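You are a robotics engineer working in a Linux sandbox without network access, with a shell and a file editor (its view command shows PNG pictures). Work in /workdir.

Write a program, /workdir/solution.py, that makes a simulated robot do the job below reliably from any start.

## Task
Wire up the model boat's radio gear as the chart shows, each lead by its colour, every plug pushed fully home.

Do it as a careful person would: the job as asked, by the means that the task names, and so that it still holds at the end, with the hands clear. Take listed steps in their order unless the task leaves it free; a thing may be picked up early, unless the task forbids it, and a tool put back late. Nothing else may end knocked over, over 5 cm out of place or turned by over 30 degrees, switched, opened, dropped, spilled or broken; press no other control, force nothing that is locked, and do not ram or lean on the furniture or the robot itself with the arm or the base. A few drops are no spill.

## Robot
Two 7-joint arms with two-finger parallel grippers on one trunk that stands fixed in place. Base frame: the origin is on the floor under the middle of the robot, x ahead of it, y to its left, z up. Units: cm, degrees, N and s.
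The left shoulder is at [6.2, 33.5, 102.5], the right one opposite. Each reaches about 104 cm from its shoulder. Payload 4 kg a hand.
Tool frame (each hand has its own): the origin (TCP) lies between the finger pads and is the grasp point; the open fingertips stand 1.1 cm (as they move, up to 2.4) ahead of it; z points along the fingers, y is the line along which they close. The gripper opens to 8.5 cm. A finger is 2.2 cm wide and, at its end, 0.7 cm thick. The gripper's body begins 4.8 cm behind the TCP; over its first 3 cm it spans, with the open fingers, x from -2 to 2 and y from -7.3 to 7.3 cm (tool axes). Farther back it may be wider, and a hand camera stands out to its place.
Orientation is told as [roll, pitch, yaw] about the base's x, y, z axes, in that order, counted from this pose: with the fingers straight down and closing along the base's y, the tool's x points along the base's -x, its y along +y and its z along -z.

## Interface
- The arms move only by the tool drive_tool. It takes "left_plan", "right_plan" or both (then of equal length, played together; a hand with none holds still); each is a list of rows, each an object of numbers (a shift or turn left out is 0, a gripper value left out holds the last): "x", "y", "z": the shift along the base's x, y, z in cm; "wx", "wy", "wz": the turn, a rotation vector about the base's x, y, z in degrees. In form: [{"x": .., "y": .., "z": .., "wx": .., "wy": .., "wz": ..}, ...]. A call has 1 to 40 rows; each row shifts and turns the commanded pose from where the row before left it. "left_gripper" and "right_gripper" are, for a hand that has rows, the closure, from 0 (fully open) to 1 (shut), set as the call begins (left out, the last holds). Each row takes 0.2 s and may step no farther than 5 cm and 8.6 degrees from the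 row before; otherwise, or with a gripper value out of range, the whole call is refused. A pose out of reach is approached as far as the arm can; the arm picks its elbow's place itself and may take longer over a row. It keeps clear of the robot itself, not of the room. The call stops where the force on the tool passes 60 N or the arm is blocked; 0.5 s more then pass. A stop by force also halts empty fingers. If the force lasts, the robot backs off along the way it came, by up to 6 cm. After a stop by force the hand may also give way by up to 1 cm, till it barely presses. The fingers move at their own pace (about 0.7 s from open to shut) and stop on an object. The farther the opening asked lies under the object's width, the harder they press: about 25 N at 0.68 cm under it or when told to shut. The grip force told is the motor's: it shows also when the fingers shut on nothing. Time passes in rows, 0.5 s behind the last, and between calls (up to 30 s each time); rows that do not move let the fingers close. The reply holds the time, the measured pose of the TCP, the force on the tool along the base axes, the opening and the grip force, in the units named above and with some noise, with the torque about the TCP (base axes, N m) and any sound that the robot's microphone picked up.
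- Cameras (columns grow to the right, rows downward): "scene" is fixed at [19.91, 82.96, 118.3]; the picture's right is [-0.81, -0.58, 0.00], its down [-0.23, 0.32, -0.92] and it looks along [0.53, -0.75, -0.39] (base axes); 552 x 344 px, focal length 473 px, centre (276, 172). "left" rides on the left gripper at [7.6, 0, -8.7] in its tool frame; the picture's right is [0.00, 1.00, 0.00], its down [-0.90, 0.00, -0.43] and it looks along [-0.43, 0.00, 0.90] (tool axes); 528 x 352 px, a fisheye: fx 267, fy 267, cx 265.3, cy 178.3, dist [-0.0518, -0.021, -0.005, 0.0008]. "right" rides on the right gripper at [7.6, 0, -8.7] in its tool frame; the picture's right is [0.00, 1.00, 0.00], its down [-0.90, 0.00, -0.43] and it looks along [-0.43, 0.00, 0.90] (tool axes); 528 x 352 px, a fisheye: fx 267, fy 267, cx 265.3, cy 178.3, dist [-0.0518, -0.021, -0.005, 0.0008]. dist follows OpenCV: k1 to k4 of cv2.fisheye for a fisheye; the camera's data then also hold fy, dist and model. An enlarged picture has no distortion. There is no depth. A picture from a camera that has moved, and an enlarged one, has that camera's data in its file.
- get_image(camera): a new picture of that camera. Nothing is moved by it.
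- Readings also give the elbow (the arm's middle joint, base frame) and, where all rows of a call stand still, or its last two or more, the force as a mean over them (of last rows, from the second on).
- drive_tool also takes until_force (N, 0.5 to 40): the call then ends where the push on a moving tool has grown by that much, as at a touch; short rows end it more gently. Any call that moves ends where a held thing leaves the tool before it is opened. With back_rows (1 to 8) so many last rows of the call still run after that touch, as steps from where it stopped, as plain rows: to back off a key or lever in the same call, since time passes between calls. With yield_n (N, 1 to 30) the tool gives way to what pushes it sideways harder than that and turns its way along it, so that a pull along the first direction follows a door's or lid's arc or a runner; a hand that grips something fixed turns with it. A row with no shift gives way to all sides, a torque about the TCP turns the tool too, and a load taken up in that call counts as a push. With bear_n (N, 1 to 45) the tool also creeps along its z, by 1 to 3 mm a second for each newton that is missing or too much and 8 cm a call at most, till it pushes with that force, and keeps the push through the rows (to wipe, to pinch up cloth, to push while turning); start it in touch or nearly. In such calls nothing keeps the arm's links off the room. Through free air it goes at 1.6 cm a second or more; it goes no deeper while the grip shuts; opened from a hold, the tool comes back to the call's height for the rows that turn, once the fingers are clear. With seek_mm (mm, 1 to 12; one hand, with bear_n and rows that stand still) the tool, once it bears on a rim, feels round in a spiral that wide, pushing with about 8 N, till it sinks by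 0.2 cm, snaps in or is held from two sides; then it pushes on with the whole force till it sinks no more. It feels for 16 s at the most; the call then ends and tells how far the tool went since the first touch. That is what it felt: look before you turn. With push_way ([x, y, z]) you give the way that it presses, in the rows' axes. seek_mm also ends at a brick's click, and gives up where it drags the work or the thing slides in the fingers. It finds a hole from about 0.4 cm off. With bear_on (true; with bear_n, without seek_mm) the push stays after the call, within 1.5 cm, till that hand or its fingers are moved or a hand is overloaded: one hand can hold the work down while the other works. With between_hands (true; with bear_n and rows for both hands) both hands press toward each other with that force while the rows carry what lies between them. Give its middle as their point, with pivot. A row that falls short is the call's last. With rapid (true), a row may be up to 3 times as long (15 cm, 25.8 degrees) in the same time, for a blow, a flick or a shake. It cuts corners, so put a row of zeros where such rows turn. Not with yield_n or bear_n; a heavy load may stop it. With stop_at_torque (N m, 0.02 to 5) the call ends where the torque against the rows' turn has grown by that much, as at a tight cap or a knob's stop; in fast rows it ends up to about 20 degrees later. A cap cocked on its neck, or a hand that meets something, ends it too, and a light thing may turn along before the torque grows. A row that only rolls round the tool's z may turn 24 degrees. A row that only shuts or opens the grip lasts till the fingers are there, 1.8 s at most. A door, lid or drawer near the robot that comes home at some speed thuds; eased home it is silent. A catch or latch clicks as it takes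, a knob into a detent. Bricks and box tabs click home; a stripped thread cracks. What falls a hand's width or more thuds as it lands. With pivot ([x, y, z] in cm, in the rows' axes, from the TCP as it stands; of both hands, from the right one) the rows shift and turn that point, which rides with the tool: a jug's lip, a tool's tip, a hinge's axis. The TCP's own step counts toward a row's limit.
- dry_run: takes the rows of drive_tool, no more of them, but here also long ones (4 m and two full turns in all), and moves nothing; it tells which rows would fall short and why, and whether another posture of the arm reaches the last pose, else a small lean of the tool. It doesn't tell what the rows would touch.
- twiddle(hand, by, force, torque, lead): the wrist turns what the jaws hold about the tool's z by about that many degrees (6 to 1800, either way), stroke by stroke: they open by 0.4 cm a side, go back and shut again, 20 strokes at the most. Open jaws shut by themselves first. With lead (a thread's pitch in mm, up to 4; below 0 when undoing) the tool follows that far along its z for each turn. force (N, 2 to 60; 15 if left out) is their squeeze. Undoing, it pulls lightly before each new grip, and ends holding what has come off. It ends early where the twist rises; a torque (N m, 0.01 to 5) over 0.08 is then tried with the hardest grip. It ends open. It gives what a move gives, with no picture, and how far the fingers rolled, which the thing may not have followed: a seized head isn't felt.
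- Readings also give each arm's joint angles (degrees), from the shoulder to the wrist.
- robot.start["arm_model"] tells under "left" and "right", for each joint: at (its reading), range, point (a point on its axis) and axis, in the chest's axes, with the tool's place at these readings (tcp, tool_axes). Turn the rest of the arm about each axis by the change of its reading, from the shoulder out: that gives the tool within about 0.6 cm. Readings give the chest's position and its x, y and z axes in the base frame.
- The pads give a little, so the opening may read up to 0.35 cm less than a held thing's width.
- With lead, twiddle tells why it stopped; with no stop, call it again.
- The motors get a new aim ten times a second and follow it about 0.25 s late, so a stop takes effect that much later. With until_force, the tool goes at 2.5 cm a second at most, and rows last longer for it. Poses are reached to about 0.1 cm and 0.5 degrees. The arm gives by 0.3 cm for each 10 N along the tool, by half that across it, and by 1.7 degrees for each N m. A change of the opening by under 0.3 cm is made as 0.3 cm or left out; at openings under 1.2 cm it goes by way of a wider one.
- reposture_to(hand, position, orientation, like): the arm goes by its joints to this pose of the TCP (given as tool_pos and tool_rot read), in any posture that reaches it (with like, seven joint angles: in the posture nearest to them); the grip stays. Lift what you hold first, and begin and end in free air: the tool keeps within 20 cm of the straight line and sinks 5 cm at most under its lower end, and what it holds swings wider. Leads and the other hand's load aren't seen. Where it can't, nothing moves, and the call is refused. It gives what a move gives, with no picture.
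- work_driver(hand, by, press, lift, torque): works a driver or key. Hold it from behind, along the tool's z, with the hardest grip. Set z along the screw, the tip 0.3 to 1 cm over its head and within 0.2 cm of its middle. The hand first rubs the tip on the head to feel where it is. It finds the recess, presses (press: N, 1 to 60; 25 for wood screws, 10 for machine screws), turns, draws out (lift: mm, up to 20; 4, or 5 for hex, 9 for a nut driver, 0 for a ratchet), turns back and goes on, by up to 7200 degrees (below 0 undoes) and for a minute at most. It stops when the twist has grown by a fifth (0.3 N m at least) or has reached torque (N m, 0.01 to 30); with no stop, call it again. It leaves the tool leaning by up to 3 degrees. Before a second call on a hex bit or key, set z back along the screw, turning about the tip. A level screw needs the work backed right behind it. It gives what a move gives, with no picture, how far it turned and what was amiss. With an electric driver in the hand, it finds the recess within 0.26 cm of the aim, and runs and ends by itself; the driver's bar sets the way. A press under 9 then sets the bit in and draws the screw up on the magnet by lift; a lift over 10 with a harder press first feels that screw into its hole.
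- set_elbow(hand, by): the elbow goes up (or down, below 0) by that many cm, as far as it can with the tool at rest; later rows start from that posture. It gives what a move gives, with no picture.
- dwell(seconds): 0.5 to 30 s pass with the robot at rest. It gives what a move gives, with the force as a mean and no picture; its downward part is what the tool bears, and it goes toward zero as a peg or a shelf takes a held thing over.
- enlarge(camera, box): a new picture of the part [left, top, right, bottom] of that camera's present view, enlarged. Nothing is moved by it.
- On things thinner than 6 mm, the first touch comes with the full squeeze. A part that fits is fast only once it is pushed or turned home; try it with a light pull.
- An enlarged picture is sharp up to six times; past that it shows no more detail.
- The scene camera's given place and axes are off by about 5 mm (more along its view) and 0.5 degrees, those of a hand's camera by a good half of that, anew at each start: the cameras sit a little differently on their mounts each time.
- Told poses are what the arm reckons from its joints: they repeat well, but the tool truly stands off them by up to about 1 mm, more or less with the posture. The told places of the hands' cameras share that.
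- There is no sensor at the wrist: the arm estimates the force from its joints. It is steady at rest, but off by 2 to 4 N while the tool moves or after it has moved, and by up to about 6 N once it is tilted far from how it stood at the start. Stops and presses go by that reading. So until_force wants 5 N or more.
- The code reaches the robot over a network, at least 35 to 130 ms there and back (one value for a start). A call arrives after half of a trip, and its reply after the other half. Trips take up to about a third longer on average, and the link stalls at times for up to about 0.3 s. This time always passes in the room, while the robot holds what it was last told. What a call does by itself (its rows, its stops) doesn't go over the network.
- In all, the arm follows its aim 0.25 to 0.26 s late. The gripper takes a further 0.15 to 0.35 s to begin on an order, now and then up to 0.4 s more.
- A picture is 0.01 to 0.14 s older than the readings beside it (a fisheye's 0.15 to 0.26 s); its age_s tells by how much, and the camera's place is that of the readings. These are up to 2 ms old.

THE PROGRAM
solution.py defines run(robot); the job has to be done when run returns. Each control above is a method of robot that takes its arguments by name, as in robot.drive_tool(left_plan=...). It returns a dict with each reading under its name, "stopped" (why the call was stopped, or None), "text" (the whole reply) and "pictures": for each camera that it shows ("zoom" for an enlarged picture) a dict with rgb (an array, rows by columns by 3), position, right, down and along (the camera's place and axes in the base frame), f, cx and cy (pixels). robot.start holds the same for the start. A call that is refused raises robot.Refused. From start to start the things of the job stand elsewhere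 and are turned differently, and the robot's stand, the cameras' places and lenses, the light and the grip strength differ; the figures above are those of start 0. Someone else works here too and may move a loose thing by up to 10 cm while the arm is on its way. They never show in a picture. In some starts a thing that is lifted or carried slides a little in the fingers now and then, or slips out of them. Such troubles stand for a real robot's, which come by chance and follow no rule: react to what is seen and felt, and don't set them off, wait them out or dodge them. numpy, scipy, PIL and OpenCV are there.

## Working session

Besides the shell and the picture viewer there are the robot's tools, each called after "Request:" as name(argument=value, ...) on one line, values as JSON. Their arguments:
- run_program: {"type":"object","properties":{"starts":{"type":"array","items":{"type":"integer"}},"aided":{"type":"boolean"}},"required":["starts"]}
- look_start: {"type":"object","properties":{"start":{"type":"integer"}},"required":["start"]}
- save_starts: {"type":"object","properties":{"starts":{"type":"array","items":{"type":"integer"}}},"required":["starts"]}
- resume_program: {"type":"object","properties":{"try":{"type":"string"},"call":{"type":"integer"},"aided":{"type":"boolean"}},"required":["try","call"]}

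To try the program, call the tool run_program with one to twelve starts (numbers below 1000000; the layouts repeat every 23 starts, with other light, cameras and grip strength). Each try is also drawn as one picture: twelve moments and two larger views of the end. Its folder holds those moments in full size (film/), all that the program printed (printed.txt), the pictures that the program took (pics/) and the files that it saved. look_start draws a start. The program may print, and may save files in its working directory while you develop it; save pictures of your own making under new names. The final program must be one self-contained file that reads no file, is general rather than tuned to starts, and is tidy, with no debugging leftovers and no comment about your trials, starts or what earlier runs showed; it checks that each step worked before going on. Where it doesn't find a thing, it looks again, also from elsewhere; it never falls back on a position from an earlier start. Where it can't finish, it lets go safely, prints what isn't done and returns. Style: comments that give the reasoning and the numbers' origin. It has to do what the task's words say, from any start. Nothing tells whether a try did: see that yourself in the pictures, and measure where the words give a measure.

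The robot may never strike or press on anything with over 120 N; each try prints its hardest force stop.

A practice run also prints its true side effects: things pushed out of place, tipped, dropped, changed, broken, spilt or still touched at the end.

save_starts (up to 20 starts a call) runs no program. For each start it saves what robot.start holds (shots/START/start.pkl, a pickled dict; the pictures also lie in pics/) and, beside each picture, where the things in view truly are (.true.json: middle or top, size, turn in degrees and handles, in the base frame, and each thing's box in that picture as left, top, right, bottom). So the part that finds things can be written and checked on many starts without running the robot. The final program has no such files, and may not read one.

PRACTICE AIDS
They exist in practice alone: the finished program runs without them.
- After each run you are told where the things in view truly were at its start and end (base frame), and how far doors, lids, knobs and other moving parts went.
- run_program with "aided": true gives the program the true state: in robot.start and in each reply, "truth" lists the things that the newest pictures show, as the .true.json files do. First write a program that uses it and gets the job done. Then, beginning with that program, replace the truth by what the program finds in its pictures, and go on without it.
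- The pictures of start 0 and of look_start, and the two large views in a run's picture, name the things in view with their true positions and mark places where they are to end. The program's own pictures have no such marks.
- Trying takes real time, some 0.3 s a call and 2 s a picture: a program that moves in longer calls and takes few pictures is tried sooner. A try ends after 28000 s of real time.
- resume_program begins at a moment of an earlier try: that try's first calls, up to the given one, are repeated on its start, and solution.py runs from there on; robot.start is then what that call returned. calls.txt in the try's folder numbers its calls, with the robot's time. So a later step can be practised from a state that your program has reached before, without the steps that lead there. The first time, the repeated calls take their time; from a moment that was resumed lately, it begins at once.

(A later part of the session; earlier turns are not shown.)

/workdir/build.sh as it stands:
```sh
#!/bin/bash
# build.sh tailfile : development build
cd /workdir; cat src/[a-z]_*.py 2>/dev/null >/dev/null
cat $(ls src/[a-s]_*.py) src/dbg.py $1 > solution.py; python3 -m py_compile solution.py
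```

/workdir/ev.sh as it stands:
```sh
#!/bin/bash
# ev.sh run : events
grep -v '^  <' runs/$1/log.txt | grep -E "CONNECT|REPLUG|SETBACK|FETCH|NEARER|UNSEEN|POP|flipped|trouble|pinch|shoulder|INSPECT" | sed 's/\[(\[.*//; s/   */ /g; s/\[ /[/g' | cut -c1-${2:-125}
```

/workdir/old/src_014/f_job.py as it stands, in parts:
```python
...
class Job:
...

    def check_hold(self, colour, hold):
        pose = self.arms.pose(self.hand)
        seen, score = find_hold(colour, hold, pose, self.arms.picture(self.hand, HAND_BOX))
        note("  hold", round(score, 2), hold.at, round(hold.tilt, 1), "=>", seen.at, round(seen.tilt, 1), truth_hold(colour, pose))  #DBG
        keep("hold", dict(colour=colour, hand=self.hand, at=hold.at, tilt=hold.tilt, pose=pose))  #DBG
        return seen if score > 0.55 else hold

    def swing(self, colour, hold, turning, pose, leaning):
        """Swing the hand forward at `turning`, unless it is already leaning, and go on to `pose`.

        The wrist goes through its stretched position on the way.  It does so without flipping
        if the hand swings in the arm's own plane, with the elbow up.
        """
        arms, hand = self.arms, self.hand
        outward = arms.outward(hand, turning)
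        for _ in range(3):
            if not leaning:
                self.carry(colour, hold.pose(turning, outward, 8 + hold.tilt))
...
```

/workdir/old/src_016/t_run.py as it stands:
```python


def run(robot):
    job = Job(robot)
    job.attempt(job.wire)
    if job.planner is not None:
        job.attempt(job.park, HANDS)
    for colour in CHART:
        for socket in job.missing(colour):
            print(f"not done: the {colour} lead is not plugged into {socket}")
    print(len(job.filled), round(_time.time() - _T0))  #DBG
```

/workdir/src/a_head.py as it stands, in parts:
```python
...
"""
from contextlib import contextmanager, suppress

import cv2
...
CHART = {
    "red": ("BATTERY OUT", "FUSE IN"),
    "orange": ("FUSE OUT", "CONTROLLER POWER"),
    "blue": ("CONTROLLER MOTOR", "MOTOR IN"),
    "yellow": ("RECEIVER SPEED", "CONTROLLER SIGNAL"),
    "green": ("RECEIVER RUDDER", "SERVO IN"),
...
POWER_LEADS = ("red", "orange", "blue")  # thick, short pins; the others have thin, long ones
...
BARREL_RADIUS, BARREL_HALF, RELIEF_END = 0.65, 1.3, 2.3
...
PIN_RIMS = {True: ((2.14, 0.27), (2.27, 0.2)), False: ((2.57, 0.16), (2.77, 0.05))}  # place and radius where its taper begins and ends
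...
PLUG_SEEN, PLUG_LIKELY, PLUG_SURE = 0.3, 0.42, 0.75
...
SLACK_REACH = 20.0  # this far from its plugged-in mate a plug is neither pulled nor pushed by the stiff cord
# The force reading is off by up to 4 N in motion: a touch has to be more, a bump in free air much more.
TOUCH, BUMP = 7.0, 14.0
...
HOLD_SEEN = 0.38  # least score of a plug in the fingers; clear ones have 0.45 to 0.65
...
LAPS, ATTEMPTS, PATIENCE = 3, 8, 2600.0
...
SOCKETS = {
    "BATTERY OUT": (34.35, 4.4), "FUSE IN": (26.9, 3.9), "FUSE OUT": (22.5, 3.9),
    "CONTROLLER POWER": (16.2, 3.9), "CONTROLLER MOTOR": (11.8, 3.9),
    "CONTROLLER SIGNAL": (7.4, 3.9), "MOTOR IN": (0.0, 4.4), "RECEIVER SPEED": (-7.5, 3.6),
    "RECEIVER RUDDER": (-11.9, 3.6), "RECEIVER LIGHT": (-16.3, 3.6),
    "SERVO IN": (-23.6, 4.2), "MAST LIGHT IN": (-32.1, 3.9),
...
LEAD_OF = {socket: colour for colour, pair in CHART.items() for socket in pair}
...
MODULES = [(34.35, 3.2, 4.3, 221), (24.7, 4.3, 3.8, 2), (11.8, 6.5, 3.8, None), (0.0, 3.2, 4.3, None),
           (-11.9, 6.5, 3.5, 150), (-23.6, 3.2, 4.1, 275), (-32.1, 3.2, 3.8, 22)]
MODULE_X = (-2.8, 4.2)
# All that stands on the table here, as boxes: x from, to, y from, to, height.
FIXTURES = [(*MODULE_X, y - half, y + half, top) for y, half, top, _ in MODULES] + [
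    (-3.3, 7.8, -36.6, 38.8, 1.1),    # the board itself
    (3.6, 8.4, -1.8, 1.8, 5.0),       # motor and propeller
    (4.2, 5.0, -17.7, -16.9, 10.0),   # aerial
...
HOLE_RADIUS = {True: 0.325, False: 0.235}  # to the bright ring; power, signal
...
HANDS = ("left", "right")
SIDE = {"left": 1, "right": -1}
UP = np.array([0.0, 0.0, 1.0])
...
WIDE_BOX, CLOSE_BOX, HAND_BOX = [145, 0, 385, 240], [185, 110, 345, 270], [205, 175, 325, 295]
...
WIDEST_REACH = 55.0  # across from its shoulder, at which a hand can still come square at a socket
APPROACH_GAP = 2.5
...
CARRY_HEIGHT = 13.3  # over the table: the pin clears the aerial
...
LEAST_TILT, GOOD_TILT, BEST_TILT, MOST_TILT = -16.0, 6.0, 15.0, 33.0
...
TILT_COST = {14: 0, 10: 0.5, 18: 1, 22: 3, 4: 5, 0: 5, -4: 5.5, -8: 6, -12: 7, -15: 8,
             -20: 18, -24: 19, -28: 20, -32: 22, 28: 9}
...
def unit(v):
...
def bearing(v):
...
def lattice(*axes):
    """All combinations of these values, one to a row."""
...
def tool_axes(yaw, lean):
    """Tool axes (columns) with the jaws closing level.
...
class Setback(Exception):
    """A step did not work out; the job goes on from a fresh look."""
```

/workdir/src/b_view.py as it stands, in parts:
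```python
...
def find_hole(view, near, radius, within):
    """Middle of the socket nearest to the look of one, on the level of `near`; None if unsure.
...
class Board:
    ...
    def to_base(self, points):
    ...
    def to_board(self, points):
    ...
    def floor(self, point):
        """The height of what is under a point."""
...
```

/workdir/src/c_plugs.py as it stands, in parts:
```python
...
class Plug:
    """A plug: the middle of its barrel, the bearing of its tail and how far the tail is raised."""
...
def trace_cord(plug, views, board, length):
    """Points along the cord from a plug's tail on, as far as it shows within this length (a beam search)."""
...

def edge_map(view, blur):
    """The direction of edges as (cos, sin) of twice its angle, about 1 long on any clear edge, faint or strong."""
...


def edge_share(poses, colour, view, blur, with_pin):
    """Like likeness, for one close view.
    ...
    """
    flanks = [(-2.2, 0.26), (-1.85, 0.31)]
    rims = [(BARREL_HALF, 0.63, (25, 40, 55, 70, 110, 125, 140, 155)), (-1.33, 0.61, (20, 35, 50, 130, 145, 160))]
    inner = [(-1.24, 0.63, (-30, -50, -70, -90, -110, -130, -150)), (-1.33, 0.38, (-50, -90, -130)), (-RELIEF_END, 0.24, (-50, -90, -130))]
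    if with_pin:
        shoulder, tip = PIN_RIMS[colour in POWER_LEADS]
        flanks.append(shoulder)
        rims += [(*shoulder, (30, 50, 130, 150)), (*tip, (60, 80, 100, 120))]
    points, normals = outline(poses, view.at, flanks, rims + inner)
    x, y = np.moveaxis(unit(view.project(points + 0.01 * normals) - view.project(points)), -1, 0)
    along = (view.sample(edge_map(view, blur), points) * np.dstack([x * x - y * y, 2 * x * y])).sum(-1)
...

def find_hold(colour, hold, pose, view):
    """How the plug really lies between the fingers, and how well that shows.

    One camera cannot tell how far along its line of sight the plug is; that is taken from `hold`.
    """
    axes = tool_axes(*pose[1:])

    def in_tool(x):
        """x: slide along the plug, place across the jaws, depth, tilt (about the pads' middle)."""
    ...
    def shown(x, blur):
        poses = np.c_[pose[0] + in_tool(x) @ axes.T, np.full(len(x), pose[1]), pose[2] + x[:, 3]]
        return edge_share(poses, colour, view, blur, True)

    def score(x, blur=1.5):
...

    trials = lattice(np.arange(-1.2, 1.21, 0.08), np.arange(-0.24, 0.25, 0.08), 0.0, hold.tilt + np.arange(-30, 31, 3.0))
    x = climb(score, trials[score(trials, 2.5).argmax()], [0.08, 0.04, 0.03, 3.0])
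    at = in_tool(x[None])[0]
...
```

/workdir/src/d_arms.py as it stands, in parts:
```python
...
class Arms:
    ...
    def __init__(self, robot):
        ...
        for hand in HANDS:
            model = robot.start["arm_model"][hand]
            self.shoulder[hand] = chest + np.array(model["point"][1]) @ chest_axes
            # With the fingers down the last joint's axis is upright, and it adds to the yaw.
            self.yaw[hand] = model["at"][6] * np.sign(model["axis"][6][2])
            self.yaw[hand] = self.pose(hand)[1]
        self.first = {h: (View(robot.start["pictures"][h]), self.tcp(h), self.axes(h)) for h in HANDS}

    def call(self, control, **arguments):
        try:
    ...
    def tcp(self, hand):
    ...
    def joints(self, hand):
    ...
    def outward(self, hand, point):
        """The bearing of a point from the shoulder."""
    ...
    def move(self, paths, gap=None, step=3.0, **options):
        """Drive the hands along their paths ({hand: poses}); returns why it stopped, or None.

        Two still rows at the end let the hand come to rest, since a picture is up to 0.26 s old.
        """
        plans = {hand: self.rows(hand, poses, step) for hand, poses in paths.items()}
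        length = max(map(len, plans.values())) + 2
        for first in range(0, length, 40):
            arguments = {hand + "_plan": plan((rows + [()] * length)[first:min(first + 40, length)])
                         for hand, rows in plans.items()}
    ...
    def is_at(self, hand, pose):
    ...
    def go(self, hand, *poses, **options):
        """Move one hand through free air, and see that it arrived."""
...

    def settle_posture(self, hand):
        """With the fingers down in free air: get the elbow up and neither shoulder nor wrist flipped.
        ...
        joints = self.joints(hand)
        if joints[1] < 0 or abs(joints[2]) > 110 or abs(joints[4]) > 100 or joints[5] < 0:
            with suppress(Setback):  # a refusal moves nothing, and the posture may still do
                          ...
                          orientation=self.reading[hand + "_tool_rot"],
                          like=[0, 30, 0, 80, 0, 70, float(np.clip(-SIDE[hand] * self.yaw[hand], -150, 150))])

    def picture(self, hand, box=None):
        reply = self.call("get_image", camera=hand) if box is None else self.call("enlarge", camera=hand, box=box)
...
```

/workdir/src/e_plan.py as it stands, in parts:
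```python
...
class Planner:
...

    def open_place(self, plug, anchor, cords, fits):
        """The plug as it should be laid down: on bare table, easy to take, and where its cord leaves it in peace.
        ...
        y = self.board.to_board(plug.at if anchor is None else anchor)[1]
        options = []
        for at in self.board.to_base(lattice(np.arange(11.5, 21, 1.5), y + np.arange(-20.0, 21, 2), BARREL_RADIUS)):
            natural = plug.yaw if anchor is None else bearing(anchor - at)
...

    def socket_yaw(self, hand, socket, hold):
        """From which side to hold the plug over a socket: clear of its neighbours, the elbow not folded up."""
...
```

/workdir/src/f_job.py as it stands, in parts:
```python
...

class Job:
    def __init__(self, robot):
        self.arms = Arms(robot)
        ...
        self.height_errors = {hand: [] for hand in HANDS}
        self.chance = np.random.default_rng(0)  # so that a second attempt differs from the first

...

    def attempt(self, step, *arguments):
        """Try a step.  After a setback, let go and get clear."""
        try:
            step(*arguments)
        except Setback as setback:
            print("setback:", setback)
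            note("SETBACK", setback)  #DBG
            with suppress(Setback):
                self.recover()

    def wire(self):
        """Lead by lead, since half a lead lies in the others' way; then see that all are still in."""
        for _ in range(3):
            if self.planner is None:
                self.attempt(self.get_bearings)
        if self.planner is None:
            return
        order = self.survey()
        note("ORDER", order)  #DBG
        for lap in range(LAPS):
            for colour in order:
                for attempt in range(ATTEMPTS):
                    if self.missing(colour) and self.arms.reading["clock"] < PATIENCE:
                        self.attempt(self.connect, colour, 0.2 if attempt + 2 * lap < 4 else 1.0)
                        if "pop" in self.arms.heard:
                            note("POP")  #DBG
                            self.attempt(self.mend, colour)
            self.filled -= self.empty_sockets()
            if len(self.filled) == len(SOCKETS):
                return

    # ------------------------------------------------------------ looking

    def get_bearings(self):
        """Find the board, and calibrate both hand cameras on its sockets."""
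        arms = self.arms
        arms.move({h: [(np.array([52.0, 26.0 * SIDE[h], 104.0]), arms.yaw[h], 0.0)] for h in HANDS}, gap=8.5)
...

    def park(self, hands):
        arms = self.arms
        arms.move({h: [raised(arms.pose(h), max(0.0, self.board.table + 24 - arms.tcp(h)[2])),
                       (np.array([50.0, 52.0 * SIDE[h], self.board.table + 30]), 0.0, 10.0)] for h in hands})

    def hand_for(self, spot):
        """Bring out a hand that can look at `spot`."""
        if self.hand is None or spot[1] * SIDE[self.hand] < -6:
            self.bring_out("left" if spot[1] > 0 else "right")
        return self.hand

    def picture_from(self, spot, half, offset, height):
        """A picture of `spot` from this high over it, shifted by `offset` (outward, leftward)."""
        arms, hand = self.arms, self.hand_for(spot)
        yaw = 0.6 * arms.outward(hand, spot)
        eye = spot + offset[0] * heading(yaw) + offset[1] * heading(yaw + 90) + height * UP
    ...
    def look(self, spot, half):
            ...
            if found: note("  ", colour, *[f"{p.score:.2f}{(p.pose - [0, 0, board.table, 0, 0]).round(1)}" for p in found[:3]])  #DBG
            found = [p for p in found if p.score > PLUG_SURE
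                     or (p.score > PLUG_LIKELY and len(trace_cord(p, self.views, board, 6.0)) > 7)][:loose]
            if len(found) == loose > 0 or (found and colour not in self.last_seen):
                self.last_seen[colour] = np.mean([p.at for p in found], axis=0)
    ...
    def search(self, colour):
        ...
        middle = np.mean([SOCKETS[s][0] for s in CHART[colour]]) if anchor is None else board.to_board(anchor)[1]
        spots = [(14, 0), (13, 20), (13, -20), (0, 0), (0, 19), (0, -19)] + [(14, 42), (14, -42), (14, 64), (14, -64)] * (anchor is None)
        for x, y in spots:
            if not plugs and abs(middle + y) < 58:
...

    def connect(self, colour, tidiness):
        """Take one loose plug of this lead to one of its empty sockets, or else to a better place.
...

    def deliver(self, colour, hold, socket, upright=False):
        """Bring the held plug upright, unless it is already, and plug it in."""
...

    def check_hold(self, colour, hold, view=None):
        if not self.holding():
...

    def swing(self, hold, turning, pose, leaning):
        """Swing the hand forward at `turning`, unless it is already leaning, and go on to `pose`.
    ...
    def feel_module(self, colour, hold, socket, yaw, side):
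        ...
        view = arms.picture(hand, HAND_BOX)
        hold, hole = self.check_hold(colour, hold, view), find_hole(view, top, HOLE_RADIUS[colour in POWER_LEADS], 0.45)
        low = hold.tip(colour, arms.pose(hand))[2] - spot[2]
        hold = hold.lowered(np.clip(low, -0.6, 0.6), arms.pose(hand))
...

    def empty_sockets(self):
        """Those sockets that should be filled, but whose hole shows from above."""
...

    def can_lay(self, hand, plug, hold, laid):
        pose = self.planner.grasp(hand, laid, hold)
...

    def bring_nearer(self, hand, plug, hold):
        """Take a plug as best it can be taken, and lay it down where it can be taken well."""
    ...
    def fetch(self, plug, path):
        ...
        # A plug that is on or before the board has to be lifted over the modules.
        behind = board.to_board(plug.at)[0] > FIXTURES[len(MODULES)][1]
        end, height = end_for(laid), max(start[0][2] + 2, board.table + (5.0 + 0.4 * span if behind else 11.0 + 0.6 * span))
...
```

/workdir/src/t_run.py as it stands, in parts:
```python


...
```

```bash
cd /workdir && cat > /tmp/e1.py <<'EOF'
import sys; sys.path.insert(0,'/workdir')
from sub import sub, cut
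sub('src/a_head.py',
 ("from contextlib import contextmanager, suppress\n", "from collections import Counter\nfrom contextlib import contextmanager, suppress\n"),
 ("MODULE_X = (-2.8, 4.2)\n", "MODULE_X, BOARD_BACK = (-2.8, 4.2), 7.8\n"),
 ("    (-3.3, 7.8, -36.6, 38.8, 1.1),    # the board itself\n", "    (-3.3, BOARD_BACK, -36.6, 38.8, 1.1),  # the board itself\n"),
 ("# The force reading is off", """# Plugging in one end swings the other sideways and rolls it toward the board.  Unless it lies this far behind
# the sockets and this far from that socket, it ends against the board's edge, where no finger fits.
CLEAR_BEHIND, CLEAR_REACH = 14.3, 17.8
HANG_HEIGHT, HANG_OUT = 32.0, 6.0  # held this high by one plug, a lead hangs free; its other plug this far out
# The force reading is off"""))

sub('src/d_arms.py',
 ("""            model = robot.start["arm_model"][hand]
            self.shoulder[hand] = chest + np.array(model["point"][1]) @ chest_axes
            # With the fingers down the last joint's axis is upright, and it adds to the yaw.
            self.yaw[hand] = model["at"][6] * np.sign(model["axis"][6][2])
            self.yaw[hand] = self.pose(hand)[1]
""","""            self.shoulder[hand] = chest + np.array(robot.start["arm_model"][hand]["point"][1]) @ chest_axes
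            self.count_yaw(hand)
"""),
 ("    def call(self, control, **arguments):", '''    def count_yaw(self, hand):
        """With the fingers down the last joint's axis is upright: its angle tells which way the hand has turned."""
        self.yaw[hand] = self.outward(hand, self.tcp(hand)) - SIDE[hand] * self.joints(hand)[6]
        self.yaw[hand] = self.pose(hand)[1]

    def call(self, control, **arguments):'''),
 ("""        Two still rows at the end let the hand come to rest, since a picture is up to 0.26 s old.
""","""        Two still rows at the end let the hand come to rest, since a picture is up to 0.26 s old.
        Twenty rows turn by less than half a turn, so the yaw's count is kept from call to call.
"""),
 ("for first in range(0, length, 40):","for first in range(0, length, 20):"),
 ("[first:min(first + 40, length)])","[first:min(first + 20, length)])"),
 ("    def settle_posture(self, hand):","    def settle_posture(self, hand, anyway=False):"),
 ("        if joints[1] < 0 or","        if anyway or joints[1] < 0 or"),
 ("""-150, 150))])
""","""-150, 150))])
                self.count_yaw(hand)
"""))

sub('src/c_plugs.py',
 ("def find_hold(colour, hold, pose, view):\n    \"\"\"How the plug really lies between the fingers, and how well that shows.",
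  "def find_hold(colour, hold, shots, leeway):\n    \"\"\"How the plug lies between the fingers in these (pose, view) pairs, and how well that shows."),
 ("""is; that is taken from `hold`.
    \"\"\"
    axes = tool_axes(*pose[1:])

""","""is; that is taken from `hold`.
    The plug may have turned by `leeway` degrees since, and have slid by 0.04 cm for each of them.
    \"\"\"
"""),
 ("""        poses = np.c_[pose[0] + in_tool(x) @ axes.T, np.full(len(x), pose[1]), pose[2] + x[:, 3]]
        return edge_share(poses, colour, view, blur, True)
""","""        return np.mean([edge_share(np.c_[at + in_tool(x) @ tool_axes(yaw, lean).T, np.full(len(x), yaw), lean + x[:, 3]], colour, view, blur)
                        for (at, yaw, lean), view in shots], axis=0)
"""),
 ("""    trials = lattice(np.arange(-1.2, 1.21, 0.08), np.arange(-0.24, 0.25, 0.08), 0.0, hold.tilt + np.arange(-30, 31, 3.0))
""","""    trials = lattice(0.04 * np.arange(-leeway, leeway + 1, 2), np.arange(-0.24, 0.25, 0.08), 0.0, hold.tilt + np.arange(-leeway, leeway + 1, 3))
"""),
 ("def edge_share(poses, colour, view, blur, with_pin):","def edge_share(poses, colour, view, blur):"),
 ("""    flanks = [(-2.2, 0.26), (-1.85, 0.31)]
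    rims = [(BARREL_HALF, 0.63, (25, 40, 55, 70, 110, 125, 140, 155)), (-1.33, 0.61, (20, 35, 50, 130, 145, 160))]
""","""    shoulder, tip = PIN_RIMS[colour in POWER_LEADS]
    flanks = [(-2.2, 0.26), (-1.85, 0.31), shoulder]
    rims = [(BARREL_HALF, 0.63, (25, 40, 55, 70, 110, 125, 140, 155)), (-1.33, 0.61, (20, 35, 50, 130, 145, 160)),
            (*shoulder, (30, 50, 130, 150)), (*tip, (60, 80, 100, 120))]
"""),
 ("""    if with_pin:
        shoulder, tip = PIN_RIMS[colour in POWER_LEADS]
        flanks.append(shoulder)
        rims += [(*shoulder, (30, 50, 130, 150)), (*tip, (60, 80, 100, 120))]
""",""),
 ("def edge_map(view, blur):", '''def believable(plug, views, board):
    """A plug that does not show clearly has to lie on something and have a cord.

    White lettering on the modules and the chart, and the light along the board's edge, can pass for a white plug.
    """
    lying = 0.35 < plug.at[2] - board.floor(plug.at) < 1.8 and -15 < plug.pitch < 45
    if plug.colour != "white":
        sure, likely = plug.score > PLUG_SURE, plug.score > PLUG_LIKELY and lying
    else:
        behind = board.to_board(plug.at)[0] - BOARD_BACK
        sure, likely = plug.score > 0.8 and lying and behind > 0, plug.score > 0.6 and lying and 2 < behind < 19
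    return sure or (likely and len(trace_cord(plug, views, board, 6.0)) > 7)


def edge_map(view, blur):'''))

cut('src/e_plan.py','    def open_place(self','    def socket_yaw(self','''    def stays_clear(self, plug, socket, margin=0.0):
        """Will this plug stay off the board's edge when its mate goes into that socket?"""
        x, y, _ = self.board.to_board(plug.at)
        return x > CLEAR_BEHIND + margin and np.hypot(x, y - SOCKETS[socket][0]) > CLEAR_REACH + margin

    def open_place(self, plug, anchor, cords, fits):
        """The plug as it should be laid down: on bare table, easy to take, and where its cord leaves it in peace.

        `anchor` is the tail of its plugged-in mate, if any; `fits` tells whether a place will do otherwise.
        """
        y = self.board.to_board(plug.at if anchor is None else anchor)[1]
        # `cords` leaves out this lead, so the first stretch of the mate's cord counts with the plugs.
        others = [p.at - behind * p.pin for p in self.loose if np.linalg.norm(p.at - plug.at) > 1.0
                  for behind in ((0, 4, 8) if p.colour == plug.colour else (0,))]
        options = []
        for at in self.board.to_base(lattice(np.arange(14.5, 21, 1.0), np.clip(y + np.arange(-18.0, 19, 1.5), -44, 46), BARREL_RADIUS)):
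            natural = plug.yaw if anchor is None else bearing(anchor - at)
            for turn in (-30, 0, 30):
                laid = Plug(plug.colour, [*at, natural + turn, 0.0])
                moved = np.linalg.norm(at - plug.at)
                pull = 0.0 if anchor is None else abs(np.linalg.norm((anchor - at)[:2]) - SLACK_REACH)
                crowd = max([0.0] + [4.5 - np.linalg.norm(other - at) for other in others])
                taking = min([40] + [TILT_COST[tilt] for tilt in (14, 0, -8, -15) for hand in HANDS
                                     if self.reaches(hand, self.grasp(hand, laid, self.hold(laid, tilt + 3)))])
                options.append((0.4 * moved + 4 * max(0.0, 3 - moved) + 1.5 * pull + 4 * crowd + taking + 0.06 * abs(turn)
                                + 30 * clutter(laid, cords, True), laid))
        for _, laid in sorted(options, key=lambda option: option[0]):
            if fits(laid) and any(self.best_hold(hand, laid, asides=(0.0,))[0] < 12 for hand in HANDS):
                return laid
        raise Setback(f"there is no free place for the {plug.colour} plug")

''')

f='src/f_job.py'
sub(f,
 ("        self.chance = np", "        self.tried = Counter()  # (colour, way of going about it): how often, since that lead last got further\n        self.chance = np"))
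cut(f,'    def attempt(self','    # ------------------------------------------------------------ looking','''    def attempt(self, step, *arguments):
        """Try a step and pass on its result.  After a setback, let go and get clear."""
        try:
            return step(*arguments)
        except Setback as setback:
            print("setback:", setback)
            note("SETBACK", setback)  #DBG
            with suppress(Setback):
                self.recover()

    def wire(self):
        """Lead by lead, since half a lead lies in the others' way; then see that all are still in."""
        for _ in range(3):
            if self.planner is None:
                self.attempt(self.get_bearings)
        if self.planner is None:
            return
        order = self.attempt(self.survey) or list(CHART)
        note("ORDER", order)  #DBG
        for lap in range(LAPS):
            for colour in order:
                for _ in range(ATTEMPTS):
                    if not self.missing(colour) or self.arms.reading["clock"] > PATIENCE:
                        break
                    later = self.attempt(self.work_on, colour, lap == 0)
                    if "pop" in self.arms.heard:
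                        note("POP")  #DBG
                        self.attempt(self.mend, colour)
                    if later:
                        break
            if len(self.filled) == len(SOCKETS):
                self.filled -= self.attempt(self.open_holes, self.filled) or set()
            if len(self.filled) == len(SOCKETS):
                return

''')
cut(f,'    def park(self','    def hand_for','''    def park(self, hands):
        """Take these hands to their own sides, high up and out of each other's way."""
        arms = self.arms
        places = {h: (np.array([50.0, 52.0 * SIDE[h], self.board.table + 30]), 0.0, 10.0) for h in hands}
        for _ in range(3):
            away = [h for h in hands if not arms.is_at(h, places[h])]
            if not away:
                return
            arms.move({h: [raised(arms.pose(h), max(0.0, self.board.table + 24 - arms.tcp(h)[2])), places[h]] for h in away})
            for hand in away:
                if not arms.is_at(hand, places[hand]):
                    arms.settle_posture(hand, anyway=True)
        raise Setback("a hand does not get out of the way")

''')
sub(f,
 ("""            found = [p for p in found if p.score > PLUG_SURE
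                     or (p.score > PLUG_LIKELY and len(trace_cord(p, self.views, board, 6.0)) > 7)][:loose]
""","""            found = [p for p in found if believable(p, self.views, board)][:loose]
"""),
 ("""        spots = [(14, 0), (13, 20), (13, -20), (0, 0), (0, 19), (0, -19)] + [(14, 42), (14, -42), (14, 64), (14, -64)] * (anchor is None)
""","""        spots = [(14, 0), (13, 20), (13, -20)]
        if anchor is None:
            spots += [(14, 42), (14, -42), (14, 64), (14, -64), (0, 0), (0, 24), (0, -24)]
"""),
 ("""        \"\"\"The loose plugs of a colour: looked for where they were, then wherever the cord's length allows.\"\"\"""",
  """        \"\"\"The loose plugs of a colour: looked for where they were, then wherever else they may have got to.\"\"\""""))
cut(f,'    def connect(self','    def deliver(self','''    def work_on(self, colour, may_wait):
        """Take one step with this lead.  Returns True if it had better wait till the others are out of its way.

        Of the ways that are open, the plainest is taken; each time that one is tried it counts for less.
        """
        plugs, empty = self.search(colour), self.missing(colour)
        full = [s for s in CHART[colour] if s in self.filled]
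        options = [option for plug in plugs for option in self.ways_to_take(plug)]
        tidy = [option for option in options if option.crossed < 0.2]
        if not tidy and not full and may_wait:
            note("WAIT", colour)  #DBG
            return True
        ways = {}  # name: drawback, step
        if options:
            ways["take"] = 0.0 if tidy else 2.2, lambda: self.connect(min(tidy or options, key=lambda option: option.cost))
        if plugs:
            ways["fetch"] = 1.1, lambda: self.fetch(plugs[self.tried[colour, "fetch"] % len(plugs)])
        if full:
            ways["lay out"] = 1.6, lambda: self.lay_out(full[0])
        if not plugs:  # a plug that does not lie about may stand in its socket
            for socket in set(empty) - self.open_holes(empty):
                ways[socket] = 1.0, lambda socket=socket: self.replug(socket)
        if not ways:
            raise Setback(f"no {colour} plug is to be seen")
        name = min(ways, key=lambda name: ways[name][0] + self.tried[colour, name] * (1.0 if name == "take" else 1.5))
        self.tried[colour, name] += 1
        ways[name][1]()
        return False

    def ways_to_take(self, plug):
        """With which hand and hold this plug can be taken to which socket, and what speaks against each."""
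        arms, planner, board = self.arms, self.planner, self.board
        crossed = clutter(plug, self.cords(plug.at, 3.5, plug.at[2] + np.arange(-0.45, 2.1, 0.4)))
        mate = next((p for p in planner.loose if p.colour == plug.colour and p is not plug), None)
        for hand in HANDS:
            cost, hold = planner.best_hold(hand, plug)
            note("  option", hand, plug.pose, hold and (hold.tilt, hold.at), round(cost, 1), "clutter", round(crossed, 2))  #DBG
            for socket in self.missing(plug.colour) if hold else ():
                across = abs(board.socket(socket)[1] - arms.shoulder[hand][1])
                too_far = across > WIDEST_REACH or hold.tilt < LEAST_TILT
                rolls = mate is not None and not planner.stays_clear(mate, socket)
                # The nearer socket first: the other plug is then dragged least.
                total = (cost + 60 * crossed + 0.1 * across + 30 * (across > WIDEST_REACH) + 6 * rolls
                         + 0.4 * np.linalg.norm(plug.at - board.socket(socket)) + 4 * self.tried[plug.colour, "take"] * self.chance.random())
                yield Option(total, crossed, hand, plug, hold, socket, too_far, mate if rolls else None)

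    def connect(self, option):
        """Take a plug to its socket, unless it or its mate has to be put in a better place first."""
        _, _, hand, plug, hold, socket, too_far, in_danger = option
        colour = plug.colour
        if too_far:
            return self.shift(hand, plug, hold, lambda place: True)
        if in_danger and self.tried[colour, "make way"] < 2:
            self.tried[colour, "make way"] += 1
            holds = {h: self.planner.best_hold(h, in_danger, {-15: 0, -12: 1, -20: 2}) for h in HANDS}
            helper = min(HANDS, key=lambda h: holds[h][0] + 3 * (h != hand) + 0.2 * abs(in_danger.at[1] - self.arms.shoulder[h][1]))
            if holds[helper][1] is not None:
                self.tried[colour, "take"] -= 1
                return self.shift(helper, in_danger, holds[helper][1], lambda place: self.planner.stays_clear(place, socket, 1.8))
        note("CONNECT", colour, socket, hand, plug.pose, hold.tilt, truth_of(colour))  #DBG
        self.bring_out(hand)
        others = [p.at for p in self.planner.loose if p.colour == colour and p is not plug]
        with self.putting_back(plug, hold):
            self.deliver(colour, self.pick_up(plug, hold), socket)
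        self.tried = Counter({key: count for key, count in self.tried.items() if key[0] != colour})
        for at in others:  # the stiff cord has drawn it toward the board
            self.last_seen[colour] = at - 2.5 * self.board.axes[:, 0]

''')
sub('src/a_head.py',("from collections import Counter\n","from collections import Counter, namedtuple\n"))
sub(f,("class Job:\n",'''# A way to take a plug to a socket.  `crossed`: share of cord under the fingertips; `too_far`: it has to be brought
# nearer first; `in_danger`: its mate, if that would roll against the board.
Option = namedtuple("Option", "cost crossed hand plug hold socket too_far in_danger")


class Job:
'''))
cut(f,'    def check_hold(self','    def swing(self','''    def check_hold(self, colour, hold):
        """See how the plug lies in the fingers."""
        arms, hand, shots = self.arms, self.hand, []
        while True:
            if not self.holding():
                raise Setback(f"the {colour} plug slipped out")
            shots.append((arms.pose(hand), arms.picture(hand, HAND_BOX)))
            seen, score = find_hold(colour, hold, shots, 30)
            note("  hold", round(score, 2), hold.at, round(hold.tilt, 1), "=>", seen.at, round(seen.tilt, 1), truth_hold(colour, shots[-1][0]))  #DBG
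            keep("hold", dict(colour=colour, hand=hand, at=hold.at, tilt=hold.tilt, pose=shots[-1][0]))  #DBG
            if len(shots) == 3 or (score > HOLD_SEEN and abs(seen.tilt - hold.tilt) < 8 and abs(seen.ahead - hold.ahead) < 0.35):
                return seen if score > HOLD_SEEN else hold
            # An edge behind the plug, such as the aerial's, can mislead.  It shifts when the hand does.
            sideways = 0.8 * arms.axes(hand)[:, 1] * (arms.tcp(hand)[2] > self.board.table + 10)
            arms.step(hand, [(sideways + UP) / 2] * 2 + [()] * 2)

''')
sub(f,
 ("""        hold, hole = self.check_hold(colour, hold, view), find_hole(view, top, HOLE_RADIUS[colour in POWER_LEADS], 0.45)
""","""        seen, score = find_hold(colour, hold, [(arms.pose(hand), view)], 9)
        note("  hold", round(score, 2), hold.at, round(hold.tilt, 1), "=>", seen.at, round(seen.tilt, 1), truth_hold(colour, arms.pose(hand)))  #DBG
        hold, hole = seen if score > HOLD_SEEN else hold, find_hole(view, top, HOLE_RADIUS[colour in POWER_LEADS], 0.45)
"""))
cut(f,'    def empty_sockets(self','    def can_lay(self','''    def open_holes(self, sockets):
        """Those of these sockets whose hole shows from two sides.  (From one, a plug's tail can look like a hole.)"""
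        left, found = sorted(sockets, key=lambda s: -SIDE[self.hand] * SOCKETS[s][0]), set()
        while left:
            group = [s for s in left if abs(SOCKETS[s][0] - SOCKETS[left[0]][0]) < 17]
            left, shown = left[len(group):], Counter()
            middle = self.board.to_base([0.0, (SOCKETS[group[0]][0] + SOCKETS[group[-1]][0]) / 2, 4.0])
            for views_left, offset in ((2, (2, 0)), (1, (-6, 7)), (0, (-6, -7))):
                view = self.picture_from(middle, 11.0, offset, 26.0)
                shown.update(s for s in group if find_hole(view, self.board.socket(s), HOLE_RADIUS[LEAD_OF[s] in POWER_LEADS], 0.2) is not None)
                if all(shown[s] >= 2 or shown[s] + views_left < 2 for s in group):
                    break
            note("  shown", dict(shown))  #DBG
            found |= {s for s in group if shown[s] >= 2}
        note("INSPECT", found)  #DBG
        return found

    def mend(self, colour):
        """A plug was heard to unlatch during work on this lead: find out which."""
        self.arms.heard.discard("pop")
        empty = self.open_holes(self.filled)
        self.filled -= empty
        if not empty:  # it still stands in its socket
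            middle = np.mean([SOCKETS[s][0] for s in CHART[colour]])
            for socket in sorted(self.filled, key=lambda s: (LEAD_OF[s] != colour, abs(SOCKETS[s][0] - middle)))[:4]:
                if not self.replug(socket):
                    break

    def unplug(self, socket):
        """Take out the plug that stands in this socket; returns its hold, and whether it had been latched."""
        arms, board, top = self.arms, self.board, self.board.socket(socket)
        self.bring_out("left" if top[1] > 0 else "right")
        hand, hold = self.hand, self.planner.hold(self.behind(socket), BEST_TILT)
        pose = hold.pose(top + (BARREL_HALF + 0.25) * UP, self.planner.socket_yaw(hand, socket, hold), 90.0)
        self.swing(hold, board.to_base([6.0, SOCKETS[socket][0], CARRY_HEIGHT + 8]), raised(drawn_back(pose, 3.0), 9.0), False)
        arms.go(hand, drawn_back(pose, 3.0), pose, gap=APPROACH_GAP, step=0.5, until_force=BUMP)
        arms.grip(hand, 0.0)
        if not self.holding():
            raise Setback(f"the fingers did not close on a plug in {socket}")
        self.filled.discard(socket)
        return hold, self.pull_out()

    def behind(self, socket):
        """A plug for this socket, lying on the table behind it."""
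        return Plug(LEAD_OF[socket], [*self.board.to_base([CLEAR_BEHIND, SOCKETS[socket][0], BARREL_RADIUS]), 0.0, 0.0])

    def replug(self, socket):
        """Take the plug that stands in this socket out and put it in afresh; returns whether it had been latched."""
        note("REPLUG", socket)  #DBG
        hold, latched = self.unplug(socket)
        with self.putting_back(self.behind(socket), Hold(hold.at, 0.0)):
            self.deliver(LEAD_OF[socket], hold, socket, upright=True)
        return latched

    # ------------------------------------------------------------ plugs that lie badly

    def lay_out(self, socket):
        """Get a lead's loose end into the open, wherever it is, by the end that is in this socket.

        That is taken out and lifted till the lead hangs free.  The hand then comes down and away
        along the board, which lays the loose plug flat, and plugs its own end in again.
        """
        arms, board, colour, y = self.arms, self.board, LEAD_OF[socket], SOCKETS[socket][0]
        laid = self.free_place(self.behind(socket), lambda place: abs(board.to_board(place.at)[1] - y) > 10)
        beside = board.to_board(laid.at)[1]
        end = board.to_base([10.0, beside - 24 * np.sign(beside - y), CARRY_HEIGHT])
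        way = unit((laid.at - end) * [1, 1, 0])
        note("LAYOUT", socket, laid.pose)  #DBG
        hold, _ = self.unplug(socket)
        self.last_seen[colour] = laid.at
        with self.putting_back(self.behind(socket), Hold(hold.at, 0.0)):
            self.carry(colour, raised(arms.pose(self.hand), 4.0))
            self.rise()
            places = [laid.at - HANG_OUT * way + HANG_HEIGHT * UP, laid.at - (HANG_OUT + 2) * way + (HANG_HEIGHT - 9) * UP, end]
            for at in places:
                self.carry(colour, hold.pose(at, bearing(way), 15 + hold.tilt), step=0.5, until_force=BUMP)
                arms.call("get_image", camera="scene"); note("  hang", truth_of(colour))  #DBG
            self.deliver(colour, self.check_hold(colour, hold), socket)

    def lay_down(self, laid, hold):
        """Carry the held plug to where it is to lie, lower it till it or a fingertip touches, and let go."""
        arms, pose = self.arms, self.planner.grasp(self.hand, laid, hold)
        at = arms.tcp(self.hand)
        if np.linalg.norm(at - pose[0]) < 12 and self.board.to_board(at)[0] > BOARD_BACK + 1:
            arms.go(self.hand, raised(pose, 3.0), step=0.5, until_force=BUMP)  # low, so that its mate stays where it is
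        else:
            self.hover(pose)
        self.lower(pose, 0.5, start=1.5)
        arms.grip(self.hand, APPROACH_GAP)
        self.last_seen[laid.colour] = np.mean([laid.at] + [p.at for p in self.planner.loose if p.colour == laid.colour][:1], axis=0)
        self.rise()

    def free_place(self, plug, fits, look=True):
        """Choose a place for this plug on the table behind the board, from a new look or the latest."""
        board, anchor = self.board, self.anchor(plug.colour)
        middle = board.to_base([15.0, board.to_board(plug.at if anchor is None else (plug.at + anchor) / 2)[1], 0.0])
        if look:
            self.look(middle, 19.0)
        cords = self.cords(middle, 19.0, board.table + np.arange(0.2, 4.0, 0.6), plug.colour)
        return self.planner.open_place(plug, anchor, cords, fits)

''')
cut(f,'    def bring_nearer(self','        options = []\n        for k in range(2','''    def shift(self, hand, plug, hold, wanted):
        """Take a plug as best it can be taken, and lay it down in a better place."""
        laid = self.free_place(plug, lambda place: wanted(place) and self.can_lay(hand, plug, hold, place))
        note("SHIFT", plug.colour, hand, plug.pose, hold.tilt, "to", laid.pose)  #DBG
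        self.bring_out(hand)
        with self.putting_back(plug, hold):
            self.lay_down(laid, self.pick_up(plug, hold))

    def fetch(self, plug):
        """Bring a plug that the fingers cannot get at into the open by its cord.

        Held much more than 5 cm behind it, a plug whose mate is in does not follow, but rolls back.
        """
        arms, planner, board = self.arms, self.planner, self.board
        path = trace_cord(plug, self.views, board, 12.0 if self.anchor(plug.colour) is None else 5.5)
        note("FETCH", plug.colour, plug.pose, len(path))  #DBG
''')
sub(f,("FIXTURES[len(MODULES)][1]","BOARD_BACK"))
EOF
python3 /tmp/e1.py && ./build.sh src/t_run.py && python3 v/names.py; sed -i 's/CONNECT|REPLUG/CONNECT|SHIFT|LAYOUT|WAIT|REPLUG/' ev.sh; sed -i 's/find_hold(k\[.colour.\],hold,pose,v)/find_hold(k["colour"],hold,[(pose,v)],30)/' v/holds.py
```

```text
unused local yaw in truth_hold
unused top {'CORD_LENGTH'} unused methods set()
```

```bash
cd /workdir && sed -i '/^CORD_LENGTH = /d' src/a_head.py && cat > src/t_force.py <<'EOF'

PATIENCE = 1000.0
_work = Job.work_on
_forced = set()
def work_on(self, colour, may_wait):
    full = [s for s in CHART[colour] if s in self.filled]
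    if full and colour not in _forced:
        _forced.add(colour)
        for p in self.search(colour): list(self.ways_to_take(p))
        note("FORCED", colour, truth_of(colour))
        return self.lay_out(full[0])
    return _work(self, colour, may_wait)
Job.work_on = work_on
EOF
cat src/t_run.py >> src/t_force.py; ./build.sh src/t_force.py && python3 v/names.py
```

```text
unused local yaw in truth_hold
unused top set() unused methods set()
```

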